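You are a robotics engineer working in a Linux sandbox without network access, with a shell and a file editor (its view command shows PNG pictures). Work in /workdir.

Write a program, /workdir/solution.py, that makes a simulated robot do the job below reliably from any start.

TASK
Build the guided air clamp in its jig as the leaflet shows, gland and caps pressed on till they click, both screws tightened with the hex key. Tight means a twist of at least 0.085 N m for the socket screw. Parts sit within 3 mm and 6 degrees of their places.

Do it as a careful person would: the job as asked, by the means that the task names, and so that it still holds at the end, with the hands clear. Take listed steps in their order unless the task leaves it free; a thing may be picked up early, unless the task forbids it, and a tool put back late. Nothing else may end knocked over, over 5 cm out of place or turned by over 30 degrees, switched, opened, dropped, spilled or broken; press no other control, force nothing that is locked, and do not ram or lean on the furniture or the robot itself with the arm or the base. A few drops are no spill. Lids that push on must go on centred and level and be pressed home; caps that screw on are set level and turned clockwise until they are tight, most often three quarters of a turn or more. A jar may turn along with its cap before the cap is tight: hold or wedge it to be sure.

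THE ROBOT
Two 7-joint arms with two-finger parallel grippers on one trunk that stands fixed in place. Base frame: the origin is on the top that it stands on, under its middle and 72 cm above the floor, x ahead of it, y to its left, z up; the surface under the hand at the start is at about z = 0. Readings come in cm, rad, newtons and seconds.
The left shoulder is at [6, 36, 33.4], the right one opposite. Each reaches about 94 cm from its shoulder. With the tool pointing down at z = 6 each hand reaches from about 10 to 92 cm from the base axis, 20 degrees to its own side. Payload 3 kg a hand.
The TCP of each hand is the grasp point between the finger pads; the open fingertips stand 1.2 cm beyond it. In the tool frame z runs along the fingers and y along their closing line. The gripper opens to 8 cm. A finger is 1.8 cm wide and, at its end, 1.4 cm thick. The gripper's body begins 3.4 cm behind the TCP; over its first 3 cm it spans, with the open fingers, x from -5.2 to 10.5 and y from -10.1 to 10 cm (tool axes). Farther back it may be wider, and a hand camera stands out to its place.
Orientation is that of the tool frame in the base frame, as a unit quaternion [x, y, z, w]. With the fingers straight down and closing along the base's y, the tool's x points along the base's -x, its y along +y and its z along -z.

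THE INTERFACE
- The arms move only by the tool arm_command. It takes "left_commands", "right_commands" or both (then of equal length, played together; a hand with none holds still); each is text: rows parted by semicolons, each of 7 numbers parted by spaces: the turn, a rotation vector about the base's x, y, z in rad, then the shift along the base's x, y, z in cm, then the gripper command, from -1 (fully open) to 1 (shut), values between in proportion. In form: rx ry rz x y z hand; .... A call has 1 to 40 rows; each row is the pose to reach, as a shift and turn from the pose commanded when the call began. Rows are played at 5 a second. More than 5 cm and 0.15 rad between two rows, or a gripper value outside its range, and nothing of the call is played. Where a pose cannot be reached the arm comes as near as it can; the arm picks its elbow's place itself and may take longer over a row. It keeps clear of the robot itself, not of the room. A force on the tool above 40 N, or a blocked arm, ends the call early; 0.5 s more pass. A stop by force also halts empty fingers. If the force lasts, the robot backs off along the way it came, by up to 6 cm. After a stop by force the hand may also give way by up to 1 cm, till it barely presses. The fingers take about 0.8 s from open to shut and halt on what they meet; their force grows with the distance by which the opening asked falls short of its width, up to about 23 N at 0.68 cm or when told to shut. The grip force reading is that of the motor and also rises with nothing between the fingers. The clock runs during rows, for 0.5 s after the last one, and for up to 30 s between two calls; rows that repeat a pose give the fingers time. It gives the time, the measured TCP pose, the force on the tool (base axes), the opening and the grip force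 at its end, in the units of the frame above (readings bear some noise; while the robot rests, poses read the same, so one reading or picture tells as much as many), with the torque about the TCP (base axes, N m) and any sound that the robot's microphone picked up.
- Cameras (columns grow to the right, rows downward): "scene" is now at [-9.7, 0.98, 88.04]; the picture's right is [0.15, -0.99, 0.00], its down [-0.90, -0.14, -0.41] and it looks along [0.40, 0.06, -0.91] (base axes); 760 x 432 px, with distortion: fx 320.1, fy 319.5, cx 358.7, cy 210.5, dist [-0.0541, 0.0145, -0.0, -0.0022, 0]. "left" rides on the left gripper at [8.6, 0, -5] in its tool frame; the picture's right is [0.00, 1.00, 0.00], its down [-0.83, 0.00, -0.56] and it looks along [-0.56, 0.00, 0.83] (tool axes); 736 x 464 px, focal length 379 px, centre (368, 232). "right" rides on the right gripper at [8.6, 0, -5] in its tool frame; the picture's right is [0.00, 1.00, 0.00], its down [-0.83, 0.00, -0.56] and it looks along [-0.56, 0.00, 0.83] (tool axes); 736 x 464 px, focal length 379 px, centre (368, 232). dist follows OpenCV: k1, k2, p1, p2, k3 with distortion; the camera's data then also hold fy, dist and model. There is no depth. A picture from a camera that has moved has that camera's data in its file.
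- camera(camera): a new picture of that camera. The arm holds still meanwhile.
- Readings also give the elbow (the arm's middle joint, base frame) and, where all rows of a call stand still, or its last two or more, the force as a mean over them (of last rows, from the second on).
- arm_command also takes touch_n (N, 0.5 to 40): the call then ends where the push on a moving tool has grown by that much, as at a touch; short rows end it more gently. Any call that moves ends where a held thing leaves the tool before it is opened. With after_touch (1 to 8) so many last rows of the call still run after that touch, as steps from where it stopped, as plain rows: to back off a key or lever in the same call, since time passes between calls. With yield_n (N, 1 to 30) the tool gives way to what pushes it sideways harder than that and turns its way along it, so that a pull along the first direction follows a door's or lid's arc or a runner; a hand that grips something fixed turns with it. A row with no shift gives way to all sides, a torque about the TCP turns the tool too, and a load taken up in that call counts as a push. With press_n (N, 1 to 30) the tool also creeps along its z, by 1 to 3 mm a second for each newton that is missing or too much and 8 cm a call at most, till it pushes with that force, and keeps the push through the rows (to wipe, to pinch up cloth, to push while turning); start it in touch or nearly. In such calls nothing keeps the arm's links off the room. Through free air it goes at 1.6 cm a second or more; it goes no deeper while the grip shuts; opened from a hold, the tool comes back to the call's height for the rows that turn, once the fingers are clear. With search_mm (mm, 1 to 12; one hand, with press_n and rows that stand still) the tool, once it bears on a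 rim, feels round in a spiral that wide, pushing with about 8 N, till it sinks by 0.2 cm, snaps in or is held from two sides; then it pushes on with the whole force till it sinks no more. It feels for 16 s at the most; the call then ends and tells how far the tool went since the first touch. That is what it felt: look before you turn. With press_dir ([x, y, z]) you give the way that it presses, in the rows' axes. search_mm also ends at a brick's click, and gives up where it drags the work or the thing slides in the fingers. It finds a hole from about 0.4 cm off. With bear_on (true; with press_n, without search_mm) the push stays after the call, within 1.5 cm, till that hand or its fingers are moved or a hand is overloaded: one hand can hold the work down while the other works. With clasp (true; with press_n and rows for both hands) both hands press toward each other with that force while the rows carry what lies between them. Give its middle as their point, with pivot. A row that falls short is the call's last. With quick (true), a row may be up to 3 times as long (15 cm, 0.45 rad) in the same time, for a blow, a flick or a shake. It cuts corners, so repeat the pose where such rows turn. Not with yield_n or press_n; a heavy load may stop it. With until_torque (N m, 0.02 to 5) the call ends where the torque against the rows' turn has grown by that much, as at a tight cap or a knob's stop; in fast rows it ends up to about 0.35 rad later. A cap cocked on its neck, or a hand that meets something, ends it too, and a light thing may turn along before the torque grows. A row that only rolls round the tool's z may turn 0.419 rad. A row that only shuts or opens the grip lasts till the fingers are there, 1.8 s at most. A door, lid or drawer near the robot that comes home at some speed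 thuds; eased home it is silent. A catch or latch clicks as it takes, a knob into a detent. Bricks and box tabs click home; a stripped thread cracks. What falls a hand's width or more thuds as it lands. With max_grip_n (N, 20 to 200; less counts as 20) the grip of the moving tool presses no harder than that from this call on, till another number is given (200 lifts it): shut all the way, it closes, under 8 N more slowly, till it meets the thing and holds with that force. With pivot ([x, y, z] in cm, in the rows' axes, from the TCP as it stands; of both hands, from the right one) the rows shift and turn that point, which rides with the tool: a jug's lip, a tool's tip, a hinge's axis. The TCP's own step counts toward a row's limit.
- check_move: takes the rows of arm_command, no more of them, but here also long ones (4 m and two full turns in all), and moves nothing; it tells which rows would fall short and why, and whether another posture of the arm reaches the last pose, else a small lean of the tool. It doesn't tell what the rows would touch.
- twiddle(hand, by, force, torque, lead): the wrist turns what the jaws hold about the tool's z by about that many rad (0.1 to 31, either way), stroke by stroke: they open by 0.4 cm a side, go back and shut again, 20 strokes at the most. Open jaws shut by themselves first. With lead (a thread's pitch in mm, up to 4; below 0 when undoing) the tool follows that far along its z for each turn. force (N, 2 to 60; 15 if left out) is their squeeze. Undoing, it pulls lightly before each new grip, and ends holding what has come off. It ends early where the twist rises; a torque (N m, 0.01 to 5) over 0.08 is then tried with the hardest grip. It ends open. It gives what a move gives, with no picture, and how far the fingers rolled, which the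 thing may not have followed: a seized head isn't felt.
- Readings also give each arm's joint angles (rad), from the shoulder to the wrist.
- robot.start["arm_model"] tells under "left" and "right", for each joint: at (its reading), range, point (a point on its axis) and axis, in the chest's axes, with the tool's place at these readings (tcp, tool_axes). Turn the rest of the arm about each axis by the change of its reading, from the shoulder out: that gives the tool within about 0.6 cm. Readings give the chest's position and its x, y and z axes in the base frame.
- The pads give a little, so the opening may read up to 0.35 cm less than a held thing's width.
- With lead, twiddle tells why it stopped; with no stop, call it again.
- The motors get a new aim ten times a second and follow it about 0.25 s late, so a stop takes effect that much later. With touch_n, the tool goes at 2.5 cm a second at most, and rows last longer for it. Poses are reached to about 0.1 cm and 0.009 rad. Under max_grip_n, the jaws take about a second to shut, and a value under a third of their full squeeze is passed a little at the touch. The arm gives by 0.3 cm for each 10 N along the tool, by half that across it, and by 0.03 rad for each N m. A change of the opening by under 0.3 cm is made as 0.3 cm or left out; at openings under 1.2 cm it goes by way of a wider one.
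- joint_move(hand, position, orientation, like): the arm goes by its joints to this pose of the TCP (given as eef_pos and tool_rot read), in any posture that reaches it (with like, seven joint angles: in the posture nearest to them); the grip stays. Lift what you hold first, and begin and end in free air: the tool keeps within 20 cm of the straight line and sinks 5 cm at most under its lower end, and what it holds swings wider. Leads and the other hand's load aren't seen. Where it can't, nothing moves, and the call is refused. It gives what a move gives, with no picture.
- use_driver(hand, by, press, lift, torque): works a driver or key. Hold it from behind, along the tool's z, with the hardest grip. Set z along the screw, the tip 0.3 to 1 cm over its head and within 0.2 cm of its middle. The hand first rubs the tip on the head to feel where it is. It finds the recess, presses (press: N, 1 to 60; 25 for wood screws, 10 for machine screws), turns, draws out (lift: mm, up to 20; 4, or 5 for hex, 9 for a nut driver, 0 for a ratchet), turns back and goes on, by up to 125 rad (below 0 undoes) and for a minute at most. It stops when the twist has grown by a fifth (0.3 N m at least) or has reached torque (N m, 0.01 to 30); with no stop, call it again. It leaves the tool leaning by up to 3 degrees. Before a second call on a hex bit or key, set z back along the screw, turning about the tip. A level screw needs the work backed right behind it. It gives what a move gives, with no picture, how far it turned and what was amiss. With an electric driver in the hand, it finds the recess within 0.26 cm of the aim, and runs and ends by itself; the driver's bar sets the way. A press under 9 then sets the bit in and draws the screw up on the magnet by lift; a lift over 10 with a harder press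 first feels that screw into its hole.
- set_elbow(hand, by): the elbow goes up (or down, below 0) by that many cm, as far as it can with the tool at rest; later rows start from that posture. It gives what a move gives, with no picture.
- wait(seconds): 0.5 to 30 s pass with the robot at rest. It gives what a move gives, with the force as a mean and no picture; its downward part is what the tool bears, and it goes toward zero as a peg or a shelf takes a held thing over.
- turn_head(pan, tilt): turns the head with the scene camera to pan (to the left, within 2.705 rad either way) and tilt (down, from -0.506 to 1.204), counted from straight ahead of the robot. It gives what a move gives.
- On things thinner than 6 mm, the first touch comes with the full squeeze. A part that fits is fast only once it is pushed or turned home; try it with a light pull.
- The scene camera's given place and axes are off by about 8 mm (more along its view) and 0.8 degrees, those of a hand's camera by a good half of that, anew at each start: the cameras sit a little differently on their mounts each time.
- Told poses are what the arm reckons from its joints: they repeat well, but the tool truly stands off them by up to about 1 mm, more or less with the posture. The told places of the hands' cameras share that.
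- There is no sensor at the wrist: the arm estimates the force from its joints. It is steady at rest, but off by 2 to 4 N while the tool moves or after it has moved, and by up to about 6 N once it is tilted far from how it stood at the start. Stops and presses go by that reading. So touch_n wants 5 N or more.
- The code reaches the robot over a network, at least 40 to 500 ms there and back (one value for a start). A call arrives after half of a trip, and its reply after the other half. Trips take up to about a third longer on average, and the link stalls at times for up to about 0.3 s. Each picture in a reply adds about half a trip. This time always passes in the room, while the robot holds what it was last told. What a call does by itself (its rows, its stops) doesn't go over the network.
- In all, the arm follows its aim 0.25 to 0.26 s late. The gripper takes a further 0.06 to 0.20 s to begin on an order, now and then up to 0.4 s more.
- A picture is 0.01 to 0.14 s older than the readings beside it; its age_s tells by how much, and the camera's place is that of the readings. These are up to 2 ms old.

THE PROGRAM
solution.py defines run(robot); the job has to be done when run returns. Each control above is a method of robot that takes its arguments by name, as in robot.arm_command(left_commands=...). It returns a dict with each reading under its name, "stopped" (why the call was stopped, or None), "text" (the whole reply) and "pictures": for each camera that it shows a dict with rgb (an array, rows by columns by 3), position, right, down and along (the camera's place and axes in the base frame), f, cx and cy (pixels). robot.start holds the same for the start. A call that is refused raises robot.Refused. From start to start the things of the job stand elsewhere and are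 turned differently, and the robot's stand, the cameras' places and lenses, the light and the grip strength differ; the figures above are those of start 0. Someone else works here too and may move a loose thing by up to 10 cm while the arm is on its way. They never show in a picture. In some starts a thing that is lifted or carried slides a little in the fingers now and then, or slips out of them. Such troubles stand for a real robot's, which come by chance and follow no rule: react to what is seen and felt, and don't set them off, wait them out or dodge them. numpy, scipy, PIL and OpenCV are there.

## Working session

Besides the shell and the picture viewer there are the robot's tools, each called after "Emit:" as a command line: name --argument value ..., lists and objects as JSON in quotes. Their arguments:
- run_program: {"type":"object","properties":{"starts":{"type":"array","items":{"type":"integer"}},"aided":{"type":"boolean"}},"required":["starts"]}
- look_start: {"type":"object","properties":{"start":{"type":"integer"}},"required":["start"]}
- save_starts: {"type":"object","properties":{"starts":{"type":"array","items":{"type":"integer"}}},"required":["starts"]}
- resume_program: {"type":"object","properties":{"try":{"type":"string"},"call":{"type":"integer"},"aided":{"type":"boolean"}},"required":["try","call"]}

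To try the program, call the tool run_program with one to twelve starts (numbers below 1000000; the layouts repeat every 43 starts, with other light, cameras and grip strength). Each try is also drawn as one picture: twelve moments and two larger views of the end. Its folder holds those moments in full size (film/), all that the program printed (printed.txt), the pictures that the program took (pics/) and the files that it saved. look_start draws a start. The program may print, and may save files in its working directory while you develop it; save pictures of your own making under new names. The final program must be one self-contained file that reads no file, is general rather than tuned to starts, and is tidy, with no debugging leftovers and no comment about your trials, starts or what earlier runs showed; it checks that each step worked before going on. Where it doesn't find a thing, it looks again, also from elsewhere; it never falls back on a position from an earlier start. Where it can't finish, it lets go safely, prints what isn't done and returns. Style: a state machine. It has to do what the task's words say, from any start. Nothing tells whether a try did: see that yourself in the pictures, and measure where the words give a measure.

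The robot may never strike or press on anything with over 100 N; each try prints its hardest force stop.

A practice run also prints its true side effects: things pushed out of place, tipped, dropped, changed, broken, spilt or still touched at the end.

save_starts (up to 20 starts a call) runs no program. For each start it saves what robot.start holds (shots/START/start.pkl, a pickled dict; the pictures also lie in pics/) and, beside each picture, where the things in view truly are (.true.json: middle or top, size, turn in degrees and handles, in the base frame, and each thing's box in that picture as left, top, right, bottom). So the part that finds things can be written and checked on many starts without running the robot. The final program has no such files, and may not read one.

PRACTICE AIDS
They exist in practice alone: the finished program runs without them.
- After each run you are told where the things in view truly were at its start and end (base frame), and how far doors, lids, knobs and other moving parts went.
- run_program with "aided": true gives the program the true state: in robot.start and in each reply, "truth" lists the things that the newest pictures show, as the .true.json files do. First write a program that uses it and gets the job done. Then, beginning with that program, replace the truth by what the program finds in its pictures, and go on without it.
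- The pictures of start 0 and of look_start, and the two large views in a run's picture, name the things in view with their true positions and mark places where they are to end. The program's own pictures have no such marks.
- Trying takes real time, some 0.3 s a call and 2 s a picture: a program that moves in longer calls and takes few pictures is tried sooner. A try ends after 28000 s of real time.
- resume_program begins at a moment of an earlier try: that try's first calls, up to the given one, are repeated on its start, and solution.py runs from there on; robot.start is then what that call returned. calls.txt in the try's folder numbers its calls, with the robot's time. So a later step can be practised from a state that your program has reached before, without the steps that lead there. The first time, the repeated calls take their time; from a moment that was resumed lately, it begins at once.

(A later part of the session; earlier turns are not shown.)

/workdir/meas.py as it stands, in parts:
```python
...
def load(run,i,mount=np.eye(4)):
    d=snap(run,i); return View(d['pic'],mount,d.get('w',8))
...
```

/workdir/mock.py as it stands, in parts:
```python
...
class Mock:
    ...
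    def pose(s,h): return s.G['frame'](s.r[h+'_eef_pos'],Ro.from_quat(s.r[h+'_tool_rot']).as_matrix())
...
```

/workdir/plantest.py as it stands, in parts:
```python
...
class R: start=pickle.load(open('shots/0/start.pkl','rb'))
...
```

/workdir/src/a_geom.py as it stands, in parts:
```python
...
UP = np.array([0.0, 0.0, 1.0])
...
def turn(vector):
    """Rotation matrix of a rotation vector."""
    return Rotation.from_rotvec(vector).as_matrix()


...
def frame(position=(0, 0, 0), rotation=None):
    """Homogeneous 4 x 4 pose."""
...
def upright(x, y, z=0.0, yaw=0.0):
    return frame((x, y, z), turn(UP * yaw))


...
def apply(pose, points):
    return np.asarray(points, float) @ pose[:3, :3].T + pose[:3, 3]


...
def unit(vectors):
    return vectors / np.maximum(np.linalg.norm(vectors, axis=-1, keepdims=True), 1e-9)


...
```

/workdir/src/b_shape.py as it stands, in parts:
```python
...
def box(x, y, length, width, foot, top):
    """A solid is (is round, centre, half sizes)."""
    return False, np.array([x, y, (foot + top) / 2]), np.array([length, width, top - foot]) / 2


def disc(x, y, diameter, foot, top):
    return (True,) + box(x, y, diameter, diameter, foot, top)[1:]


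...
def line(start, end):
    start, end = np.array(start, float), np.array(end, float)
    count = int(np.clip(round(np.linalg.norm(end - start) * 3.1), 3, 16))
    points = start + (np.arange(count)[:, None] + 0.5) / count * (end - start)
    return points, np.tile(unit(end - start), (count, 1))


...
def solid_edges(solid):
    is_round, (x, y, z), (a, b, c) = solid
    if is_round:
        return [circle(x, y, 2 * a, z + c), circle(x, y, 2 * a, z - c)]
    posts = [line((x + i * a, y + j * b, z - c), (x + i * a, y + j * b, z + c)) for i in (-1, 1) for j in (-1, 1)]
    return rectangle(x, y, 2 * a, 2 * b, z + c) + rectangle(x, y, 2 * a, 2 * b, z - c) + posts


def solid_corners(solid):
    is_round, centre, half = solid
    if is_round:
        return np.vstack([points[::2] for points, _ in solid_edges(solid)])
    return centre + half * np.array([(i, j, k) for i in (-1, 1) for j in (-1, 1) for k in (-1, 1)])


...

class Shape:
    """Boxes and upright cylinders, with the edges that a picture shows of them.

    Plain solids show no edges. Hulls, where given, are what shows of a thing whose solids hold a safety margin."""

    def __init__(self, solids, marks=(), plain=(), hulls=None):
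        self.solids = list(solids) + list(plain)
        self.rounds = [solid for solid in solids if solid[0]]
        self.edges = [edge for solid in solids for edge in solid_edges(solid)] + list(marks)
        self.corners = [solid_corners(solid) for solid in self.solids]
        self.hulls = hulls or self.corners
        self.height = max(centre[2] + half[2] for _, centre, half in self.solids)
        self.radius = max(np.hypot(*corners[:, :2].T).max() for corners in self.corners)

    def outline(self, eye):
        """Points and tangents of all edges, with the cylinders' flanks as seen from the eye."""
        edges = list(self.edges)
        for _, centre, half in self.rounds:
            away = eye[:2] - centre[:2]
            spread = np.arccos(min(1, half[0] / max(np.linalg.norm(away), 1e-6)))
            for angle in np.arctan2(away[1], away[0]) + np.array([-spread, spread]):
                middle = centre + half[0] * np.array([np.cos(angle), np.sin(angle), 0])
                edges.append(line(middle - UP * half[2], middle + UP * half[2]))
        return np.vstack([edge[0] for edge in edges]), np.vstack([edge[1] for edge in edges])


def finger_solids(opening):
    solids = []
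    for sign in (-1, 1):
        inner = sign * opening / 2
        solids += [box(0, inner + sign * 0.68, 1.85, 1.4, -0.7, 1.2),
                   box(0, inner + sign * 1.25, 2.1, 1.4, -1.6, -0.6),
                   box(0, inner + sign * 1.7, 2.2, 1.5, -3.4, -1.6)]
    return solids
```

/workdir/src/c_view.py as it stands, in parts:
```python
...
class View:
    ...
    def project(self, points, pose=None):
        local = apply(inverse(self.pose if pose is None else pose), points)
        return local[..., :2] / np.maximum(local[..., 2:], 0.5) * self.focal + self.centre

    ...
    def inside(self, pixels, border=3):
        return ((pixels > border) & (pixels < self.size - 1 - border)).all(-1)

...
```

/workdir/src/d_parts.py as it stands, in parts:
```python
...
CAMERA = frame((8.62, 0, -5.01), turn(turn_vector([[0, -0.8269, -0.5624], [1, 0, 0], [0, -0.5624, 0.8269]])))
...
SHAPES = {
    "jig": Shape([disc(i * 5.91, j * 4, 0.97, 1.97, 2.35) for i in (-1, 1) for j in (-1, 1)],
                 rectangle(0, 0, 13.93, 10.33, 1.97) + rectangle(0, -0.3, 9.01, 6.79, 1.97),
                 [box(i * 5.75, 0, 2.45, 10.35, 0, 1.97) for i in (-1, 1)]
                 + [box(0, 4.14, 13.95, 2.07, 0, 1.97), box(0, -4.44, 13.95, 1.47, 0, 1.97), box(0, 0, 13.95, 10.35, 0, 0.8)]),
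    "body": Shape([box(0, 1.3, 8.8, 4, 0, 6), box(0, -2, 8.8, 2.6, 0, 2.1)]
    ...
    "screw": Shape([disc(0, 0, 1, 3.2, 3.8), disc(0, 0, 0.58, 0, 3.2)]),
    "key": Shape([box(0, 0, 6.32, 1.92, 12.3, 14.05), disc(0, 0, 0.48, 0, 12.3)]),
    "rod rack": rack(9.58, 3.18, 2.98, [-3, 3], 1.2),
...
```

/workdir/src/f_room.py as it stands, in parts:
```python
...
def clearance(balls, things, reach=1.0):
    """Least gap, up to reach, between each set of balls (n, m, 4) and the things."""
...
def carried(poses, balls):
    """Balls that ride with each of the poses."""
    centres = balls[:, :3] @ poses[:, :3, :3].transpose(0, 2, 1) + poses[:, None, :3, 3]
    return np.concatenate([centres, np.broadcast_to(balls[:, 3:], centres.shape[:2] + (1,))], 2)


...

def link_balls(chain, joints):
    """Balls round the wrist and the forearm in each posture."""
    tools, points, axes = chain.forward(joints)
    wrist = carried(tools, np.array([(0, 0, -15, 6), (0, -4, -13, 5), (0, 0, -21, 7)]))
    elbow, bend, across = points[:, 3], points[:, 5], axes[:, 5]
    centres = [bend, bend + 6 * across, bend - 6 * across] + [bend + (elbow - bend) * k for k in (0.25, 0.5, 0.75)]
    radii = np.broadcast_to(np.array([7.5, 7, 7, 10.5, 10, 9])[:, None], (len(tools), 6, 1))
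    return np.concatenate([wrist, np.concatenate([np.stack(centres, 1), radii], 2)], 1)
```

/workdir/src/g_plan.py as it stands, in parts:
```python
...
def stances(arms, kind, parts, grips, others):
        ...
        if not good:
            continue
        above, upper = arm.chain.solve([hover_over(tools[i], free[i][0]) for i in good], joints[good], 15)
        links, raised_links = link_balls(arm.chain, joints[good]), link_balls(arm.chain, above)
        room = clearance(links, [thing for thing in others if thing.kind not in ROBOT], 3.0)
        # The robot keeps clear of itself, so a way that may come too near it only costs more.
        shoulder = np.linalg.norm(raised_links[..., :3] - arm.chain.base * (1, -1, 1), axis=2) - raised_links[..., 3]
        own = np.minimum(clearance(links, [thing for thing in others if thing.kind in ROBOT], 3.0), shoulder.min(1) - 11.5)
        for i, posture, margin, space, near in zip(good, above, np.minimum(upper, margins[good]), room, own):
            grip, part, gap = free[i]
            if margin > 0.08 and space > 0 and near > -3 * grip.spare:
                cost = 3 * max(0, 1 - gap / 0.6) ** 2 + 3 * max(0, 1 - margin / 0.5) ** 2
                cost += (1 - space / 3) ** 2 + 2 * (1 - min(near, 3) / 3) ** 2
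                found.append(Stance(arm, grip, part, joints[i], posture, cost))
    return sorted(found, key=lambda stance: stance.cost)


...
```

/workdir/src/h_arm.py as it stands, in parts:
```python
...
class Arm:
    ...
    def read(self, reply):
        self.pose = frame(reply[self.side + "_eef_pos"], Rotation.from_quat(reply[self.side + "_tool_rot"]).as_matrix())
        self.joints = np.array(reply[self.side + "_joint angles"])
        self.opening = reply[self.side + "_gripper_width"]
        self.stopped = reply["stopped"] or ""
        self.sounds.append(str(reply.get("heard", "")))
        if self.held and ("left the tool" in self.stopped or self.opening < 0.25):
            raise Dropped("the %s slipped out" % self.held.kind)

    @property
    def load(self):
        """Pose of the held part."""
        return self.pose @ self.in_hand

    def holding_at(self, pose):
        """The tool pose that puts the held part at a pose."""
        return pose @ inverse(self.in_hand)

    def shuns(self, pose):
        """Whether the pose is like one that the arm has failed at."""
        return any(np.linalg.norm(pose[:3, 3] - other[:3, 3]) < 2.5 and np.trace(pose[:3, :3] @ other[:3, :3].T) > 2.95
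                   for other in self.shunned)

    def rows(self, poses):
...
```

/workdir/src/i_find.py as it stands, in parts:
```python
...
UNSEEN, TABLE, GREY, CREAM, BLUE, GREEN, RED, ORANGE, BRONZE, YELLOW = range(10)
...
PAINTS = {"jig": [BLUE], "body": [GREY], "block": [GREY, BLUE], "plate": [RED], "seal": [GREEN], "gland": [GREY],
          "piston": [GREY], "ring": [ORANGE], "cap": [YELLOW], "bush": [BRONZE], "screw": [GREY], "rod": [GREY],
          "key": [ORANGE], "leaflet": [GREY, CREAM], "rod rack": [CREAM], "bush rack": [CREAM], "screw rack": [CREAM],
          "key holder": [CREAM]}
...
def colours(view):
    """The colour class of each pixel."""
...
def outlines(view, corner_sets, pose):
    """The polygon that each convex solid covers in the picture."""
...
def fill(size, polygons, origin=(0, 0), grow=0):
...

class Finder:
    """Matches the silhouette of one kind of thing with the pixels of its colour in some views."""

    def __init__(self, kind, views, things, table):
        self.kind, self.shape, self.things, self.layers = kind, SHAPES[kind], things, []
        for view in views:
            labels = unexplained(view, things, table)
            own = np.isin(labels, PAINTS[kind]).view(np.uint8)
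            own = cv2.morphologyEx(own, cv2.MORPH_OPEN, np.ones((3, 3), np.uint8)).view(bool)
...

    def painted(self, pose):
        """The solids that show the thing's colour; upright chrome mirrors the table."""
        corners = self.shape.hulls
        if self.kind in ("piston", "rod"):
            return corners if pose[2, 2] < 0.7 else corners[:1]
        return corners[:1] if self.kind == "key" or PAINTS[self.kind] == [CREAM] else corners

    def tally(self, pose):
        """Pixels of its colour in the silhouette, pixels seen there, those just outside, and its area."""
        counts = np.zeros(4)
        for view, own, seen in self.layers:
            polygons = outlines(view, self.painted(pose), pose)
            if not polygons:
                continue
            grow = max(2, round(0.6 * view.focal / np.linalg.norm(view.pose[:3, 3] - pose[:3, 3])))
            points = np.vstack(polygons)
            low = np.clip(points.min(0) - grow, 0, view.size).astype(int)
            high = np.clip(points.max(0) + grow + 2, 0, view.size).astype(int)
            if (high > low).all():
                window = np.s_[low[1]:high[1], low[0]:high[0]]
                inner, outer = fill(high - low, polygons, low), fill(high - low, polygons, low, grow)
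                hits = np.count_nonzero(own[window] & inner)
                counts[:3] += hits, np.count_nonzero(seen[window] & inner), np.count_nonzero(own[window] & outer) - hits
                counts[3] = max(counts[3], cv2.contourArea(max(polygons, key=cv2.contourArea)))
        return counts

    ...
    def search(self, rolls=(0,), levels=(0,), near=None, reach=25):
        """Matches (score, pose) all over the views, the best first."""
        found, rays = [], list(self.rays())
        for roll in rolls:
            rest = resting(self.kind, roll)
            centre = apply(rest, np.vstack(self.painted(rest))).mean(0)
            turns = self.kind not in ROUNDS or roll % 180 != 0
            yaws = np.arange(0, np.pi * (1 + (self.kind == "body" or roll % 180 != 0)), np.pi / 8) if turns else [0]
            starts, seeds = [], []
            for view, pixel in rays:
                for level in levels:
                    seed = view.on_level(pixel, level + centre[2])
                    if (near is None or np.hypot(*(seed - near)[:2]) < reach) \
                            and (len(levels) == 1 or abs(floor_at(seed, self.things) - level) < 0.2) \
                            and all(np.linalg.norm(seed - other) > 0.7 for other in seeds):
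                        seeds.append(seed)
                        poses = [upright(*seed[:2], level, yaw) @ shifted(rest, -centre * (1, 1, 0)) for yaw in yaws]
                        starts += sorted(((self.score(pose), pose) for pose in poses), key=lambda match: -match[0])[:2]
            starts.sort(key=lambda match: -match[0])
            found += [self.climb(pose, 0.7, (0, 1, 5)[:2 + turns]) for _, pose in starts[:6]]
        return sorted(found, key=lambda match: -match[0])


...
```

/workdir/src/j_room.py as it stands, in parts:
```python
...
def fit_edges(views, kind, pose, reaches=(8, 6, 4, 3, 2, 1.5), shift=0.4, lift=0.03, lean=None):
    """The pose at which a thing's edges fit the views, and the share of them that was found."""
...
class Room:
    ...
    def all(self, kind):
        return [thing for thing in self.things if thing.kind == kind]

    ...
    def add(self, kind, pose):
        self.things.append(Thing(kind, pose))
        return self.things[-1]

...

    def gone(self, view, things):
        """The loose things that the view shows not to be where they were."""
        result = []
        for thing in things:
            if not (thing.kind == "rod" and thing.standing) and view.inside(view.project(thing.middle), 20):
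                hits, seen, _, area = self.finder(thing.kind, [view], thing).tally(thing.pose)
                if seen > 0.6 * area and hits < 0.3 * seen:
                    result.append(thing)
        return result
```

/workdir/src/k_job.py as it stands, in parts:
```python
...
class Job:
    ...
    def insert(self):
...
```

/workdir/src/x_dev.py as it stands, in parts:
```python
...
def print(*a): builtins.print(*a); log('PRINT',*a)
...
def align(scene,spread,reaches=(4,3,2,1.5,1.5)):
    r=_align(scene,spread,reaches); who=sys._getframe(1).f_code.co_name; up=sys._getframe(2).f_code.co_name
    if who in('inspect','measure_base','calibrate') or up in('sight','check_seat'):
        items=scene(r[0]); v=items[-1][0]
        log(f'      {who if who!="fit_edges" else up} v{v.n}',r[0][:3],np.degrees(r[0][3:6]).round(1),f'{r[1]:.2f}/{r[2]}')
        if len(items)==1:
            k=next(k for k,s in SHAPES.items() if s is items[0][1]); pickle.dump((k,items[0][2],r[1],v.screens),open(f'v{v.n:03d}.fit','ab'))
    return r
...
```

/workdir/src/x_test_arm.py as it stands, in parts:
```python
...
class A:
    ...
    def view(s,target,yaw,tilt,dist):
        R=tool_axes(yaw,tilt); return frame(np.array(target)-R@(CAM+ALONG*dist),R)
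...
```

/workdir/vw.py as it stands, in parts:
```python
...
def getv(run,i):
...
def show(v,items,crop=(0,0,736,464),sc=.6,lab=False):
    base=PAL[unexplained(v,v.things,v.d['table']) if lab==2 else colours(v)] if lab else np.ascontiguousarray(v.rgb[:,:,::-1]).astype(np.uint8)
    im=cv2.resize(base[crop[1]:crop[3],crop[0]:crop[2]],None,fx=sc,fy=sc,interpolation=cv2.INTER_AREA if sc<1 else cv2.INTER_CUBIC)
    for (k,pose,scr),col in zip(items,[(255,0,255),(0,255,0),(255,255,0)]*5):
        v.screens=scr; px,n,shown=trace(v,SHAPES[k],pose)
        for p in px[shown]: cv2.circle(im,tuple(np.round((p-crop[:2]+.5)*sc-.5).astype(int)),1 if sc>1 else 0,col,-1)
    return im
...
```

View /workdir/v/a.png

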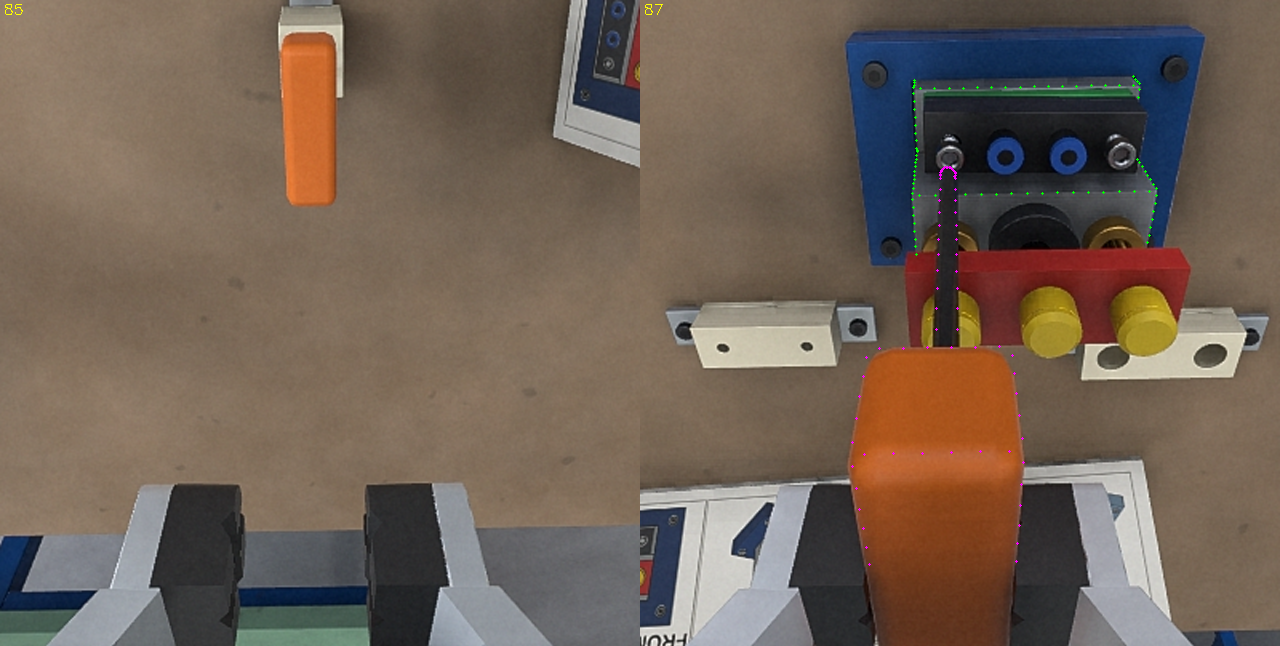

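```bash
cd /workdir && cat > t1.py <<'E'
exec(open('vw.py').read().split("if __name__")[0])
v=getv('033_start5',87); k,ih=v.d['held']; print(ih.round(3))
ims=[show(v,[('key',v.tool@ih,[])],c,4) for c in ((290,260,400,380),(330,140,400,260))]
cv2.imwrite('v/a.png',np.hstack(ims))
for t in v.d['truth']:
    if 'key' in t['name']: print(t)
print((v.tool@ih)[:3,3],apply(v.tool@ih,UP*7.025))
E
python t1.py
```

```text
[[-1.     0.004  0.001 -0.073]
 [ 0.004  1.     0.004 -0.   ]
 [-0.001  0.004 -1.    13.447]
 [ 0.     0.     0.     1.   ]]
[31.711 -2.869  8.203] [31.709 -2.909 15.227]
```

View /workdir/v/a.png

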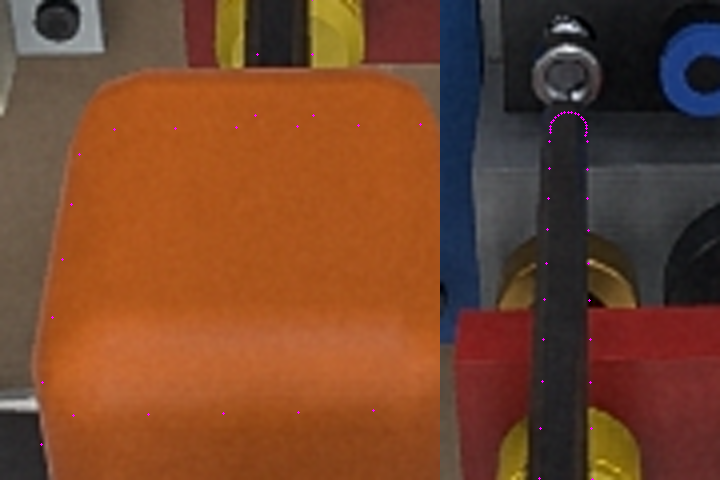

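```bash
cd /workdir && python - <<'E'
import json,glob
seen=set()
for f in sorted(glob.glob('shots/*/pics/*.true.json'))[:9]:
    d=json.load(open(f)); L=d if isinstance(d,list) else d.get('things',d)
    for t in L:
        if ('key' in t['name'] or 'screw' in t['name']) and (t['name']) not in seen: seen.add(t['name']); print(t)
E
cat > t1.py <<'E'
exec(open('vw.py').read().split("if __name__")[0])
import glob
best=[]
for i in range(1,86):
    v=getv('033_start5',i)
    for t in v.d['truth']:
        if t['name'].startswith('tee'):
            c=np.array(t['centre']); d=np.linalg.norm(v.pose[:3,3]-c-UP*6); px=v.project(c+UP*6)
            if v.inside(px,30): best.append((round(d,1),i,px.round(),round(np.degrees(np.arctan2(*(v.pose[:2,3]-c[:2])[::-1]))),round(v.pose[2,3]),t['yaw'],c))
for b in sorted(best,key=lambda b:b[:2])[:12]: print(b)
E
python t1.py
```

```text
{'name': 'tee handle hex key', 'centre': [44.0, -27.0, 7.5], 'size': [6.4, 2.0, 14.2], 'yaw': -90.0, 'tilt': 0, 'foot_top_z': [0.4, 14.6]}
{'name': 'socket screw', 'centre': [32.0, 3.7, 1.9], 'size': [1.0, 1.0, 3.8], 'yaw': 169.0, 'tilt': 0, 'foot_top_z': [0.0, 3.8]}
(np.float64(24.3), 85, array([360., 139.]), 87, 36, -90.0, array([ 44. , -27. ,   7.5]))
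```

```bash
cd /workdir && grep -n -B8 "aim_key call 422" runs/033_start5/log.txt | cut -c1-200; cat > t1.py <<'E'
exec(open('vw.py').read().split("if __name__")[0])
for i in (85,86):
    v=getv('033_start5',i)
    print([ (t.kind,t.pose[:3,3].round(2)) for t in v.things if 'key' in t.kind], [(k,p[:3,3].round(2),s) for k,p,s,_ in v.fits],v.pose[:3,3])
T=upright(44,-27,.4,-np.pi/2)
cv2.imwrite('v/a.png',show(v,[('key',T,[]),('key',v.fits[0][1],[]),('key holder',[t for t in v.things if t.kind=='key holder'][0].pose,[])],(290,90,450,330),3.5))
E
python t1.py
```

```text
244-      measure_base v84 [ 0.03  0.   -0.  ] [-0.  0. -0.] 0.58/26
245-      check_seat v84 [ 0.01  0.   -0.01] [ 0.  0. -0.] 0.45/55
246-choose call 411 t=843 key
247-   PLAN key left seat c0.6 tilt 0 from [ 43.99 -26.99   7.43] grip [ 0.   -0.   13.45] w 1.92
248-grasp call 414 t=847 
249-      sight v86 [ 0.07 -0.02 -0.  ] [ 0.  -0.   0.6] 0.59/70
250-      sight v86 [ 0.07  0.31 -0.01] [-0.   0.   0.2] 0.49/67
251-      [3 ] z=13.85 err [-0.02 -0.02  0.  ] f [0.2, 1.7, 0.3] w 1.94   
252:aim_key call 422 t=862 
[('key', array([ 43.99, -26.99,   0.41])), ('key holder', array([ 44.06, -26.99,  -0.02]))] [] [ 44.406 -18.381  36.163]
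[('key', array([ 43.99, -26.99,   0.41])), ('key holder', array([ 44.06, -26.99,  -0.02]))] [('key', array([ 44.06, -27.  ,   0.4 ]), 0.5857142857142857), ('key', array([ 44.06, -26.68,   0.4 ]), 0.4925373134328358)] [ 44.365 -18.331  21.293]
```

View /workdir/v/a.png

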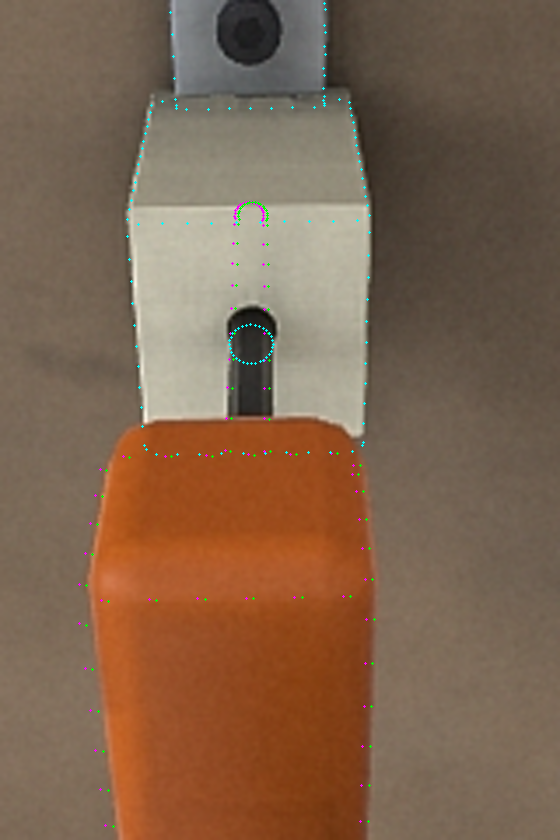

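```bash
cd /workdir && grep -E "calibrate|PLAN|sight|inspect" runs/033_start5/log.txt | awk '/PLAN/{print $2,$3,$7; n=0; next} {if(n<2||/calib/) print "   ",$0; n++}' | sed 's/  */ /g' | cut -c1-90 | head -70; python - <<'E'
import pickle,numpy as np
from scipy.spatial.transform import Rotation as R
for f in ('033_start5/s0411','033_start8/'):
    import glob
    d=pickle.load(open(sorted(glob.glob(f'runs/{f}*s*.pkl') or glob.glob(f'runs/{f}*.pkl'))[0],'rb'))
    for m in d['mounts']: print(m[:3,3].round(2),np.degrees(R.from_matrix(m[:3,:3]).as_rotvec()).round(2))
E
```

```text
 calibrate v14 [ 0.37 -0.2 1. ] [-0.1 -0.6 -0.1] 0.99/2122
 calibrate v20 [ 0.29 -0.21 0.28] [-0.4 -0.1 0.6] 0.99/2077
body left 20
 sight v22 [-0.02 0.09 -0.02] [-0. 0. 0.3] 0.86/398
 inspect v23 [-0.02 0.01 0.04] [ 0.2 -0.6 0.2] 0.91/217
piston right 20
 sight v26 [-0. -0.09 0. ] [ 0. -0. -0.] 0.75/190
 inspect v27 [ 0.08 -0.02 0.01] [0. 0.2 0. ] 0.76/116
ring right 40
 sight v30 [-0.08 -0.12 0. ] [-0. -0. -0.] 0.99/85
 inspect v31 [-0.04 -0.03 0.04] [ 0. -0.6 0. ] 0.84/61
gland right 50
 sight v34 [-0.05 0.05 -0. ] [-0. 0. -0.] 0.74/65
 inspect v35 [ 0.18 -0.01 0.06] [0. 1. 0.] 0.81/58
bush left 30
 sight v38 [-0.08 0.12 0. ] [-0. -0. 0.] 0.85/98
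 inspect v39 [-0. -0.01 -0.01] [0. 0.4 0. ] 0.81/80
bush right 30
 sight v42 [ 0.07 0.01 -0. ] [-0. 0. 0.] 0.72/98
 inspect v43 [ 0.06 -0.01 0.02] [ 0. -0.5 0. ] 0.78/74
rod left 20
 sight v46 [-0.03 0.01 -0. ] [-0. 0. 0.] 0.68/111
 sight v46 [-0.03 0.01 -0. ] [-0. 0. 0.] 0.68/111
rod right 20
 sight v50 [ 0.01 -0.07 -0. ] [-0. 0. 0.] 0.76/111
 inspect v51 [ 0.02 -0.02 -0.03] [-0.2 -0.6 -0.1] 0.84/69
plate left 20
 sight v54 [-0.01 0.14 -0.02] [ 0. 0. -0.] 1.00/152
 inspect v55 [ 0.03 -0.01 0.03] [-0. -0.3 0.1] 1.00/102
cap left 20
 sight v58 [-0.08 0. -0. ] [ 0. -0. 0.] 0.88/89
 inspect v59 [ 0.01 -0.02 0.06] [0. 0.2 0. ] 0.93/67
cap left 20
 sight v62 [ 0.13 0.07 -0. ] [-0. 0. 0.] 0.93/89
 inspect v63 [-0.04 -0.02 -0.01] [0. 0. 0.] 0.96/67
cap left 20
 sight v66 [ 0.22 0.07 -0. ] [ 0. 0. -0.] 0.92/89
 inspect v67 [-0.07 -0.01 0.05] [0. 0.1 0. ] 0.98/66
seal right 20
 sight v70 [-0.07 -0.01 0.02] [ 0. -0. 0.1] 1.00/196
 inspect v71 [ 0.05 -0.03 0.02] [-0.1 -0.5 0.2] 0.93/184
block left 20
 sight v74 [ 0.17 0.04 -0.03] [0. 0. 0.] 0.86/243
 inspect v75 [-0.11 -0.02 0.06] [ 0.1 -0.3 0.1] 0.97/155
screw left 20
 sight v78 [ 0.08 0.08 -0. ] [ 0. -0. 0.] 0.53/91
 sight v78 [ 0.18 0.08 -0. ] [ 0. 0. -0.] 0.77/91
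screw left 40
 sight v82 [ 0.04 -0.03 -0. ] [-0. 0. 0.] 0.73/85
 inspect v83 [ 0.04 -0. 0.07] [-0. -0.9 -0. ] 0.65/54
key left 0
 sight v86 [ 0.07 -0.02 -0. ] [ 0. -0. 0.6] 0.59/70
 sight v86 [ 0.07 0.31 -0.01] [-0. 0. 0.2] 0.49/67
[ 0.29 -0.21  0.28] [-0.43 -0.05  0.57]
[ 0.37 -0.2   1.  ] [-0.1  -0.57 -0.09]
[-0.24  0.23  0.17] [-0.34  0.02  0.38]
[ 0.27 -0.19 -0.37] [ 0.03  0.25 -0.23]
```

```bash
cd /workdir && python - <<'E'
import re
p='src/b_shape.py'; s=open(p).read()
old=s[s.index('class Shape:'):s.index('def finger_solids')]
new='''def rounded_flanks(solid, radius, eye):
    """The outline, seen from the eye, of a box with rounded edges that just holds the solid."""
    _, centre, half = solid
    core, edges = half - radius / 2 ** 0.5, []
    for along in np.eye(3):
        for signs in itertools.product((-1, 1), repeat=2):
            corner = np.insert(signs, along.argmax(), 0)
            normal = unit(np.cross(along, eye - centre - corner * core))
            normal *= np.sign(normal @ corner) * (normal * corner * (normal @ corner) >= 0).all()
            edges.append(line(*(centre + corner * core + radius * normal + end * along * core for end in (-1, 1))))
    return edges


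class Shape:
    """Boxes and upright cylinders, with the edges that a picture shows of them.

    Plain solids show no edges. Hulls, where given, are what shows of a thing whose solids hold a safety margin.
    With a rounding, the first solid's edges are rounded to that radius."""

    def __init__(self, solids, marks=(), plain=(), hulls=None, rounding=0.0):
        self.sharp, self.marks, self.plain, self.rounding = list(solids[bool(rounding):]), list(marks), list(plain), rounding
        self.solids = list(solids) + self.plain
        self.edges = [edge for solid in self.sharp for edge in solid_edges(solid)] + self.marks
        self.corners = [solid_corners(solid) for solid in self.solids]
        self.hulls = hulls or self.corners
        self.height = max(centre[2] + half[2] for _, centre, half in self.solids)
        self.radius = max(np.hypot(*corners[:, :2].T).max() for corners in self.corners)

    def joined(self, other, shift):
        """One shape of this one and another that stands square to it."""
        sharp, plain = ([(is_round, centre + shift, half) for is_round, centre, half in solids]
                        for solids in (other.sharp, other.plain))
        marks = [(points + shift, tangents) for points, tangents in other.marks]
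        return Shape(self.sharp + sharp, self.marks + marks, self.plain + plain)

    def outline(self, eye):
        """Points and tangents of all edges, with the round flanks as seen from the eye."""
        edges = self.edges + (rounded_flanks(self.solids[0], self.rounding, eye) if self.rounding else [])
        for _, centre, half in (solid for solid in self.sharp if solid[0]):
            away = eye[:2] - centre[:2]
            spread = np.arccos(min(1, half[0] / max(np.linalg.norm(away), 1e-6)))
            for angle in np.arctan2(away[1], away[0]) + np.array([-spread, spread]):
                middle = centre + half[0] * np.array([np.cos(angle), np.sin(angle), 0])
                edges.append(line(middle - UP * half[2], middle + UP * half[2]))
        return np.vstack([edge[0] for edge in edges]), np.vstack([edge[1] for edge in edges])


'''
s=s.replace(old,new); open(p,'w').write(s)
p='src/d_parts.py'; s=open(p).read()
s=s.replace('Shape([box(0, 0, 6.32, 1.92, 12.3, 14.05), disc(0, 0, 0.48, 0, 12.3)])','Shape([box(0, 0, 6.16, 1.76, 12.32, 14.08), disc(0, 0, 0.52, 0, 12.3)], rounding=0.4)')
open(p,'w').write(s)
E
cat > t1.py <<'E'
exec(open('vw.py').read().split("if __name__")[0])
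import glob
vs=[getv('033_start5',i) for i in range(86,92)]
for r in (.3,.4,.5):
  for sh in (.5,.55):
    i=r*.2929; SHAPES['key']=S=Shape([box(0,0,6.4-2*i,2-2*i,12.2+i,14.2-i),disc(0,0,sh,0,12.3)],rounding=r)
    v=vs[0]; T=upright(44,-27,.4,-np.pi/2); v.screens=[(t.shape.solids,t.pose) for t in v.things if t.kind=='key holder']
    out=[fit_edges([v],'key',T,R,.6) for R in ((8,6,4,3,2,1.5),(24,16,12,8,6,4,3,2,1.5))]
    print(r,sh,[(p[:3,3].round(2),round(s,2)) for p,s in out])
    ih=frame((.25,0,0))@vs[1].d['held'][1]
    for v in vs[1:4]:
        v.screens=[]
        val,s,n=align(lambda c:[(v,S,v.tool@frame(c[:3],turn(c[3:]))@ih,v.pose)],[.15,.03,.15,.005,.05,.005],(8,6,4,3,2,1.5,1.5))
        print('    ',val[:3].round(2),np.degrees(val[3:]).round(1),round(s,2),n,'tip',(frame(val[:3],turn(val[3:]))@ih)[:3,3].round(2))
E
python t1.py
```

```text
0.3 0.5 [(array([ 44.03, -27.02,   0.4 ]), 0.43), (array([ 44.09, -26.65,   0.4 ]), 0.52)]
     [-0.   -0.05  0.18] [ 0.1 -0.6 -0.1] 0.86 66 tip [ 0.03 -0.08 13.62]
     [ 0.05 -0.04  0.13] [-0.1 -0.8 -0.2] 0.68 66 tip [ 0.04 -0.02 13.58]
     [ 0.04 -0.04  0.14] [-0.  -0.8 -0.2] 0.85 66 tip [ 0.03 -0.04 13.59]
0.3 0.55 [(array([ 44.06, -27.01,   0.4 ]), 0.45), (array([ 44.09, -26.65,   0.4 ]), 0.5)]
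     [-0.   -0.05  0.17] [ 0.1 -0.7 -0.1] 0.89 65 tip [ 0.01 -0.07 13.62]
     [ 0.04 -0.05  0.14] [ 0.  -0.9 -0.1] 0.86 65 tip [ 0.01 -0.05 13.59]
     [ 0.04 -0.05  0.14] [-0.  -0.9 -0.1] 0.89 65 tip [-0.   -0.04 13.59]
0.4 0.5 [(array([ 44.07, -26.6 ,   0.39]), 0.62), (array([ 44.07, -26.6 ,   0.39]), 0.65)]
     [ 0.12 -0.05  0.1 ] [ 0.1 -1.  -0.1] 0.88 66 tip [ 0.06 -0.08 13.55]
     [ 0.15 -0.04  0.06] [-0.1 -1.1 -0.2] 0.73 66 tip [ 0.07 -0.02 13.51]
     [ 0.15 -0.04  0.07] [-0.  -1.1 -0.2] 0.88 66 tip [ 0.06 -0.03 13.52]
0.4 0.55 [(array([ 44.08, -26.6 ,   0.39]), 0.67), (array([ 44.08, -26.6 ,   0.39]), 0.65)]
     [ 0.12 -0.05  0.1 ] [ 0.1 -1.1 -0.1] 0.89 65 tip [ 0.04 -0.07 13.55]
     [ 0.14 -0.05  0.07] [-0.  -1.2 -0.1] 0.88 65 tip [ 0.05 -0.05 13.52]
     [ 0.15 -0.05  0.07] [-0.  -1.2 -0.1] 0.89 65 tip [ 0.03 -0.04 13.52]
0.5 0.5 [(array([ 44.06, -26.57,   0.4 ]), 0.85), (array([ 44.06, -26.57,   0.4 ]), 0.85)]
     [ 0.05 -0.04  0.  ] [ 0.1 -0.5 -0.1] 0.83 65 tip [ 0.12 -0.07 13.45]
     [ 0.06 -0.04 -0.02] [-0.1 -0.6 -0.2] 0.74 65 tip [ 0.11 -0.02 13.43]
     [ 0.05 -0.04 -0.02] [-0.  -0.5 -0.2] 0.88 65 tip [ 0.1  -0.03 13.43]
0.5 0.55 [(array([ 44.06, -26.57,   0.4 ]), 0.85), (array([ 44.06, -26.58,   0.4 ]), 0.85)]
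     [ 0.04 -0.05  0.  ] [ 0.1 -0.6 -0.1] 0.88 64 tip [ 0.09 -0.06 13.45]
     [ 0.05 -0.04 -0.02] [ 0.  -0.6 -0.1] 0.86 64 tip [ 0.09 -0.05 13.43]
     [ 0.05 -0.05 -0.02] [-0.  -0.7 -0.1] 0.89 64 tip [ 0.07 -0.04 13.43]
```

```bash
cd /workdir && python - <<'E'
def sub(p,old,new,cnt=1):
    s=open(p).read(); assert s.count(old)>=1,(p,old[:60]); open(p,'w').write(s.replace(old,new) if cnt==0 else s.replace(old,new,cnt))
def block(p,start,end,new):
    s=open(p).read(); i=s.index(start); j=s.index(end,i) if end else len(s); open(p,'w').write(s[:i]+new+s[j:])
sub('src/d_parts.py','Shape([box(0, 0, 6.16, 1.76, 12.32, 14.08), disc(0, 0, 0.52, 0, 12.3)], rounding=0.4)','Shape([box(0, 0, 6.11, 1.71, 12.35, 14.05), disc(0, 0, 0.55, 0, 12.3)], rounding=0.5)')
sub('src/h_arm.py','''    def holding_at(self, pose):''','''    @property
    def free_turn(self):
        """How far the wrist can still turn anticlockwise, seen from above."""
        chain = self.chain
        return (self.joints[6] - chain.low[6] if chain.mirror > 0 else chain.high[6] - self.joints[6]) - 0.2

    def holding_at(self, pose):''')
# line of sight in the planner
sub('src/g_plan.py','''        for i, posture, margin, space, near in zip(good, above, np.minimum(upper, margins[good]), room, own):''',
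'''        blind = clearance(carried(tools[good], SIGHT), others) < 0
        for i, posture, margin, space, near, hid in zip(good, above, np.minimum(upper, margins[good]), room, own, blind):''')
sub('src/g_plan.py','cost += (1 - space / 3) ** 2 + 2 * (1 - min(near, 3) / 3) ** 2','cost += (1 - space / 3) ** 2 + 2 * (1 - min(near, 3) / 3) ** 2 + 1.5 * hid')
sub('src/f_room.py','''

def link_balls''','''SIGHT = np.linspace((1.2, 0, 0, 0.3), (*CAMERA[:3, 3], 0.3), 8)  # the line from the grasp to the camera


def link_balls''')
sub('src/f_room.py','7)])SIGHT','7)])\nSIGHT') if '7)])SIGHT' in open('src/f_room.py').read() else None
block('src/j_room.py','    def gone(self',None,'''    def gone(self, view, things):
        """The loose things in whose place the view shows the bare table."""
        result = []
        for thing in things:
            if not (thing.kind == "rod" and thing.standing) and view.inside(view.project(thing.middle), 20):
                hulls = painted(thing.kind, thing.pose)
                if (colours(view)[fill(view.size, outlines(view, hulls, thing.pose))] == TABLE).mean() > 0.7:
                    result.append(thing)
        return result
''')
block('src/i_find.py','    def painted(self','    def tally(','')
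sub('src/i_find.py','self.painted(pose)','painted(self.kind, pose)'); sub('src/i_find.py','self.painted(rest)','painted(self.kind, rest)')
sub('src/i_find.py','class Finder:','''def painted(kind, pose):
    """The solids that show a thing's colour; upright chrome mirrors the table."""
    corners = SHAPES[kind].hulls
    if kind in ("piston", "rod"):
        return corners if pose[2, 2] < 0.7 else corners[:1]
    return corners[:1] if kind == "key" or PAINTS[kind] == [CREAM] else corners


class Finder:''')
E
grep -n "SIGHT" -B2 src/f_room.py; sed -n '/^def fit_edges/,/^def calibrate/p' src/j_room.py | head -3; grep -E "check_seat v|PLAN" runs/033_start5/log.txt | sed 's/  */ /g' | cut -c1-70 | paste - - | cut -c1-22,72-
```

```text
82-                  [(0, y, -9.5, 3.2) for y in np.linspace(-8, 8, 7)],
83-                  np.linspace((3, 0, -8.7, 0.85), (8, 0, -7.15, 0.85), 7)])
84:SIGHT = np.linspace((1.2, 0, 0, 0.3), (*CAMERA[:3, 3], 0.3), 8)  # the line from the grasp to the camera
def fit_edges(views, kind, pose, reaches=(8, 6, 4, 3, 2, 1.5), shift=0.4, lift=0.03, lean=None):
    """The pose at which a thing's edges fit the views, and the share of them that was found."""
    shape, standing = SHAPES[kind], abs(pose[2, 2]) > 0.97
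 PLAN body left seat c check_seat v24 [ 0.04 -0.01 0. ] [-0. 0. -0.1] 0.91/369
 PLAN piston right sea check_seat v28 [ 0.03 -0.01 -0.03] [-0. -0. 0.] 0.70/103
 PLAN ring right seat  check_seat v32 [0. 0. 0.] [0. 0. 0.] 0.00/0
 PLAN gland right seat check_seat v36 [-0. -0.01 0.05] [ 0. 0. -0.] 0.91/56
 PLAN bush left seat c check_seat v40 [ 0. -0.01 0.05] [-0. -0. 0.] 0.92/83
 PLAN bush right seat  check_seat v44 [ 0.03 0. -0.04] [-0. 0. 0.] 0.83/84
 PLAN rod left seat c0 check_seat v48 [ 0.07 0.05 -0.06] [-0. 0. -0.] 0.69/98
 PLAN rod right seat c check_seat v52 [0.06 0.01 0.03] [-0. 0. 0.] 0.63/97
 PLAN plate left seat  check_seat v56 [ 0.06 -0.01 -0.08] [-0. 0. -0.1] 0.98/128
 PLAN cap left seat c0 check_seat v60 [ 0.01 -0.09 -0.01] [0. 0. 0.] 0.92/89
 PLAN cap left seat c0 check_seat v64 [ 0.09 -0. -0.06] [ 0. 0. -0.] 0.94/72
 PLAN cap left seat c0 check_seat v68 [ 0.09 -0.05 0.07] [ 0. 0. -0.] 0.89/89
 PLAN seal right seat  check_seat v72 [-0.08 -0.05 0.17] [ 0. 0. -0.2] 0.85/154
 PLAN block left seat  check_seat v76 [0. 0. 0.] [0. 0. 0.] 0.00/0
 PLAN screw left seat  check_seat v80 [0. 0. 0.] [0. 0. 0.] 0.00/0
 PLAN screw left seat  check_seat v84 [ 0.01 0. -0.01] [ 0. 0. -0.] 0.45/55
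 PLAN key left seat c0
```

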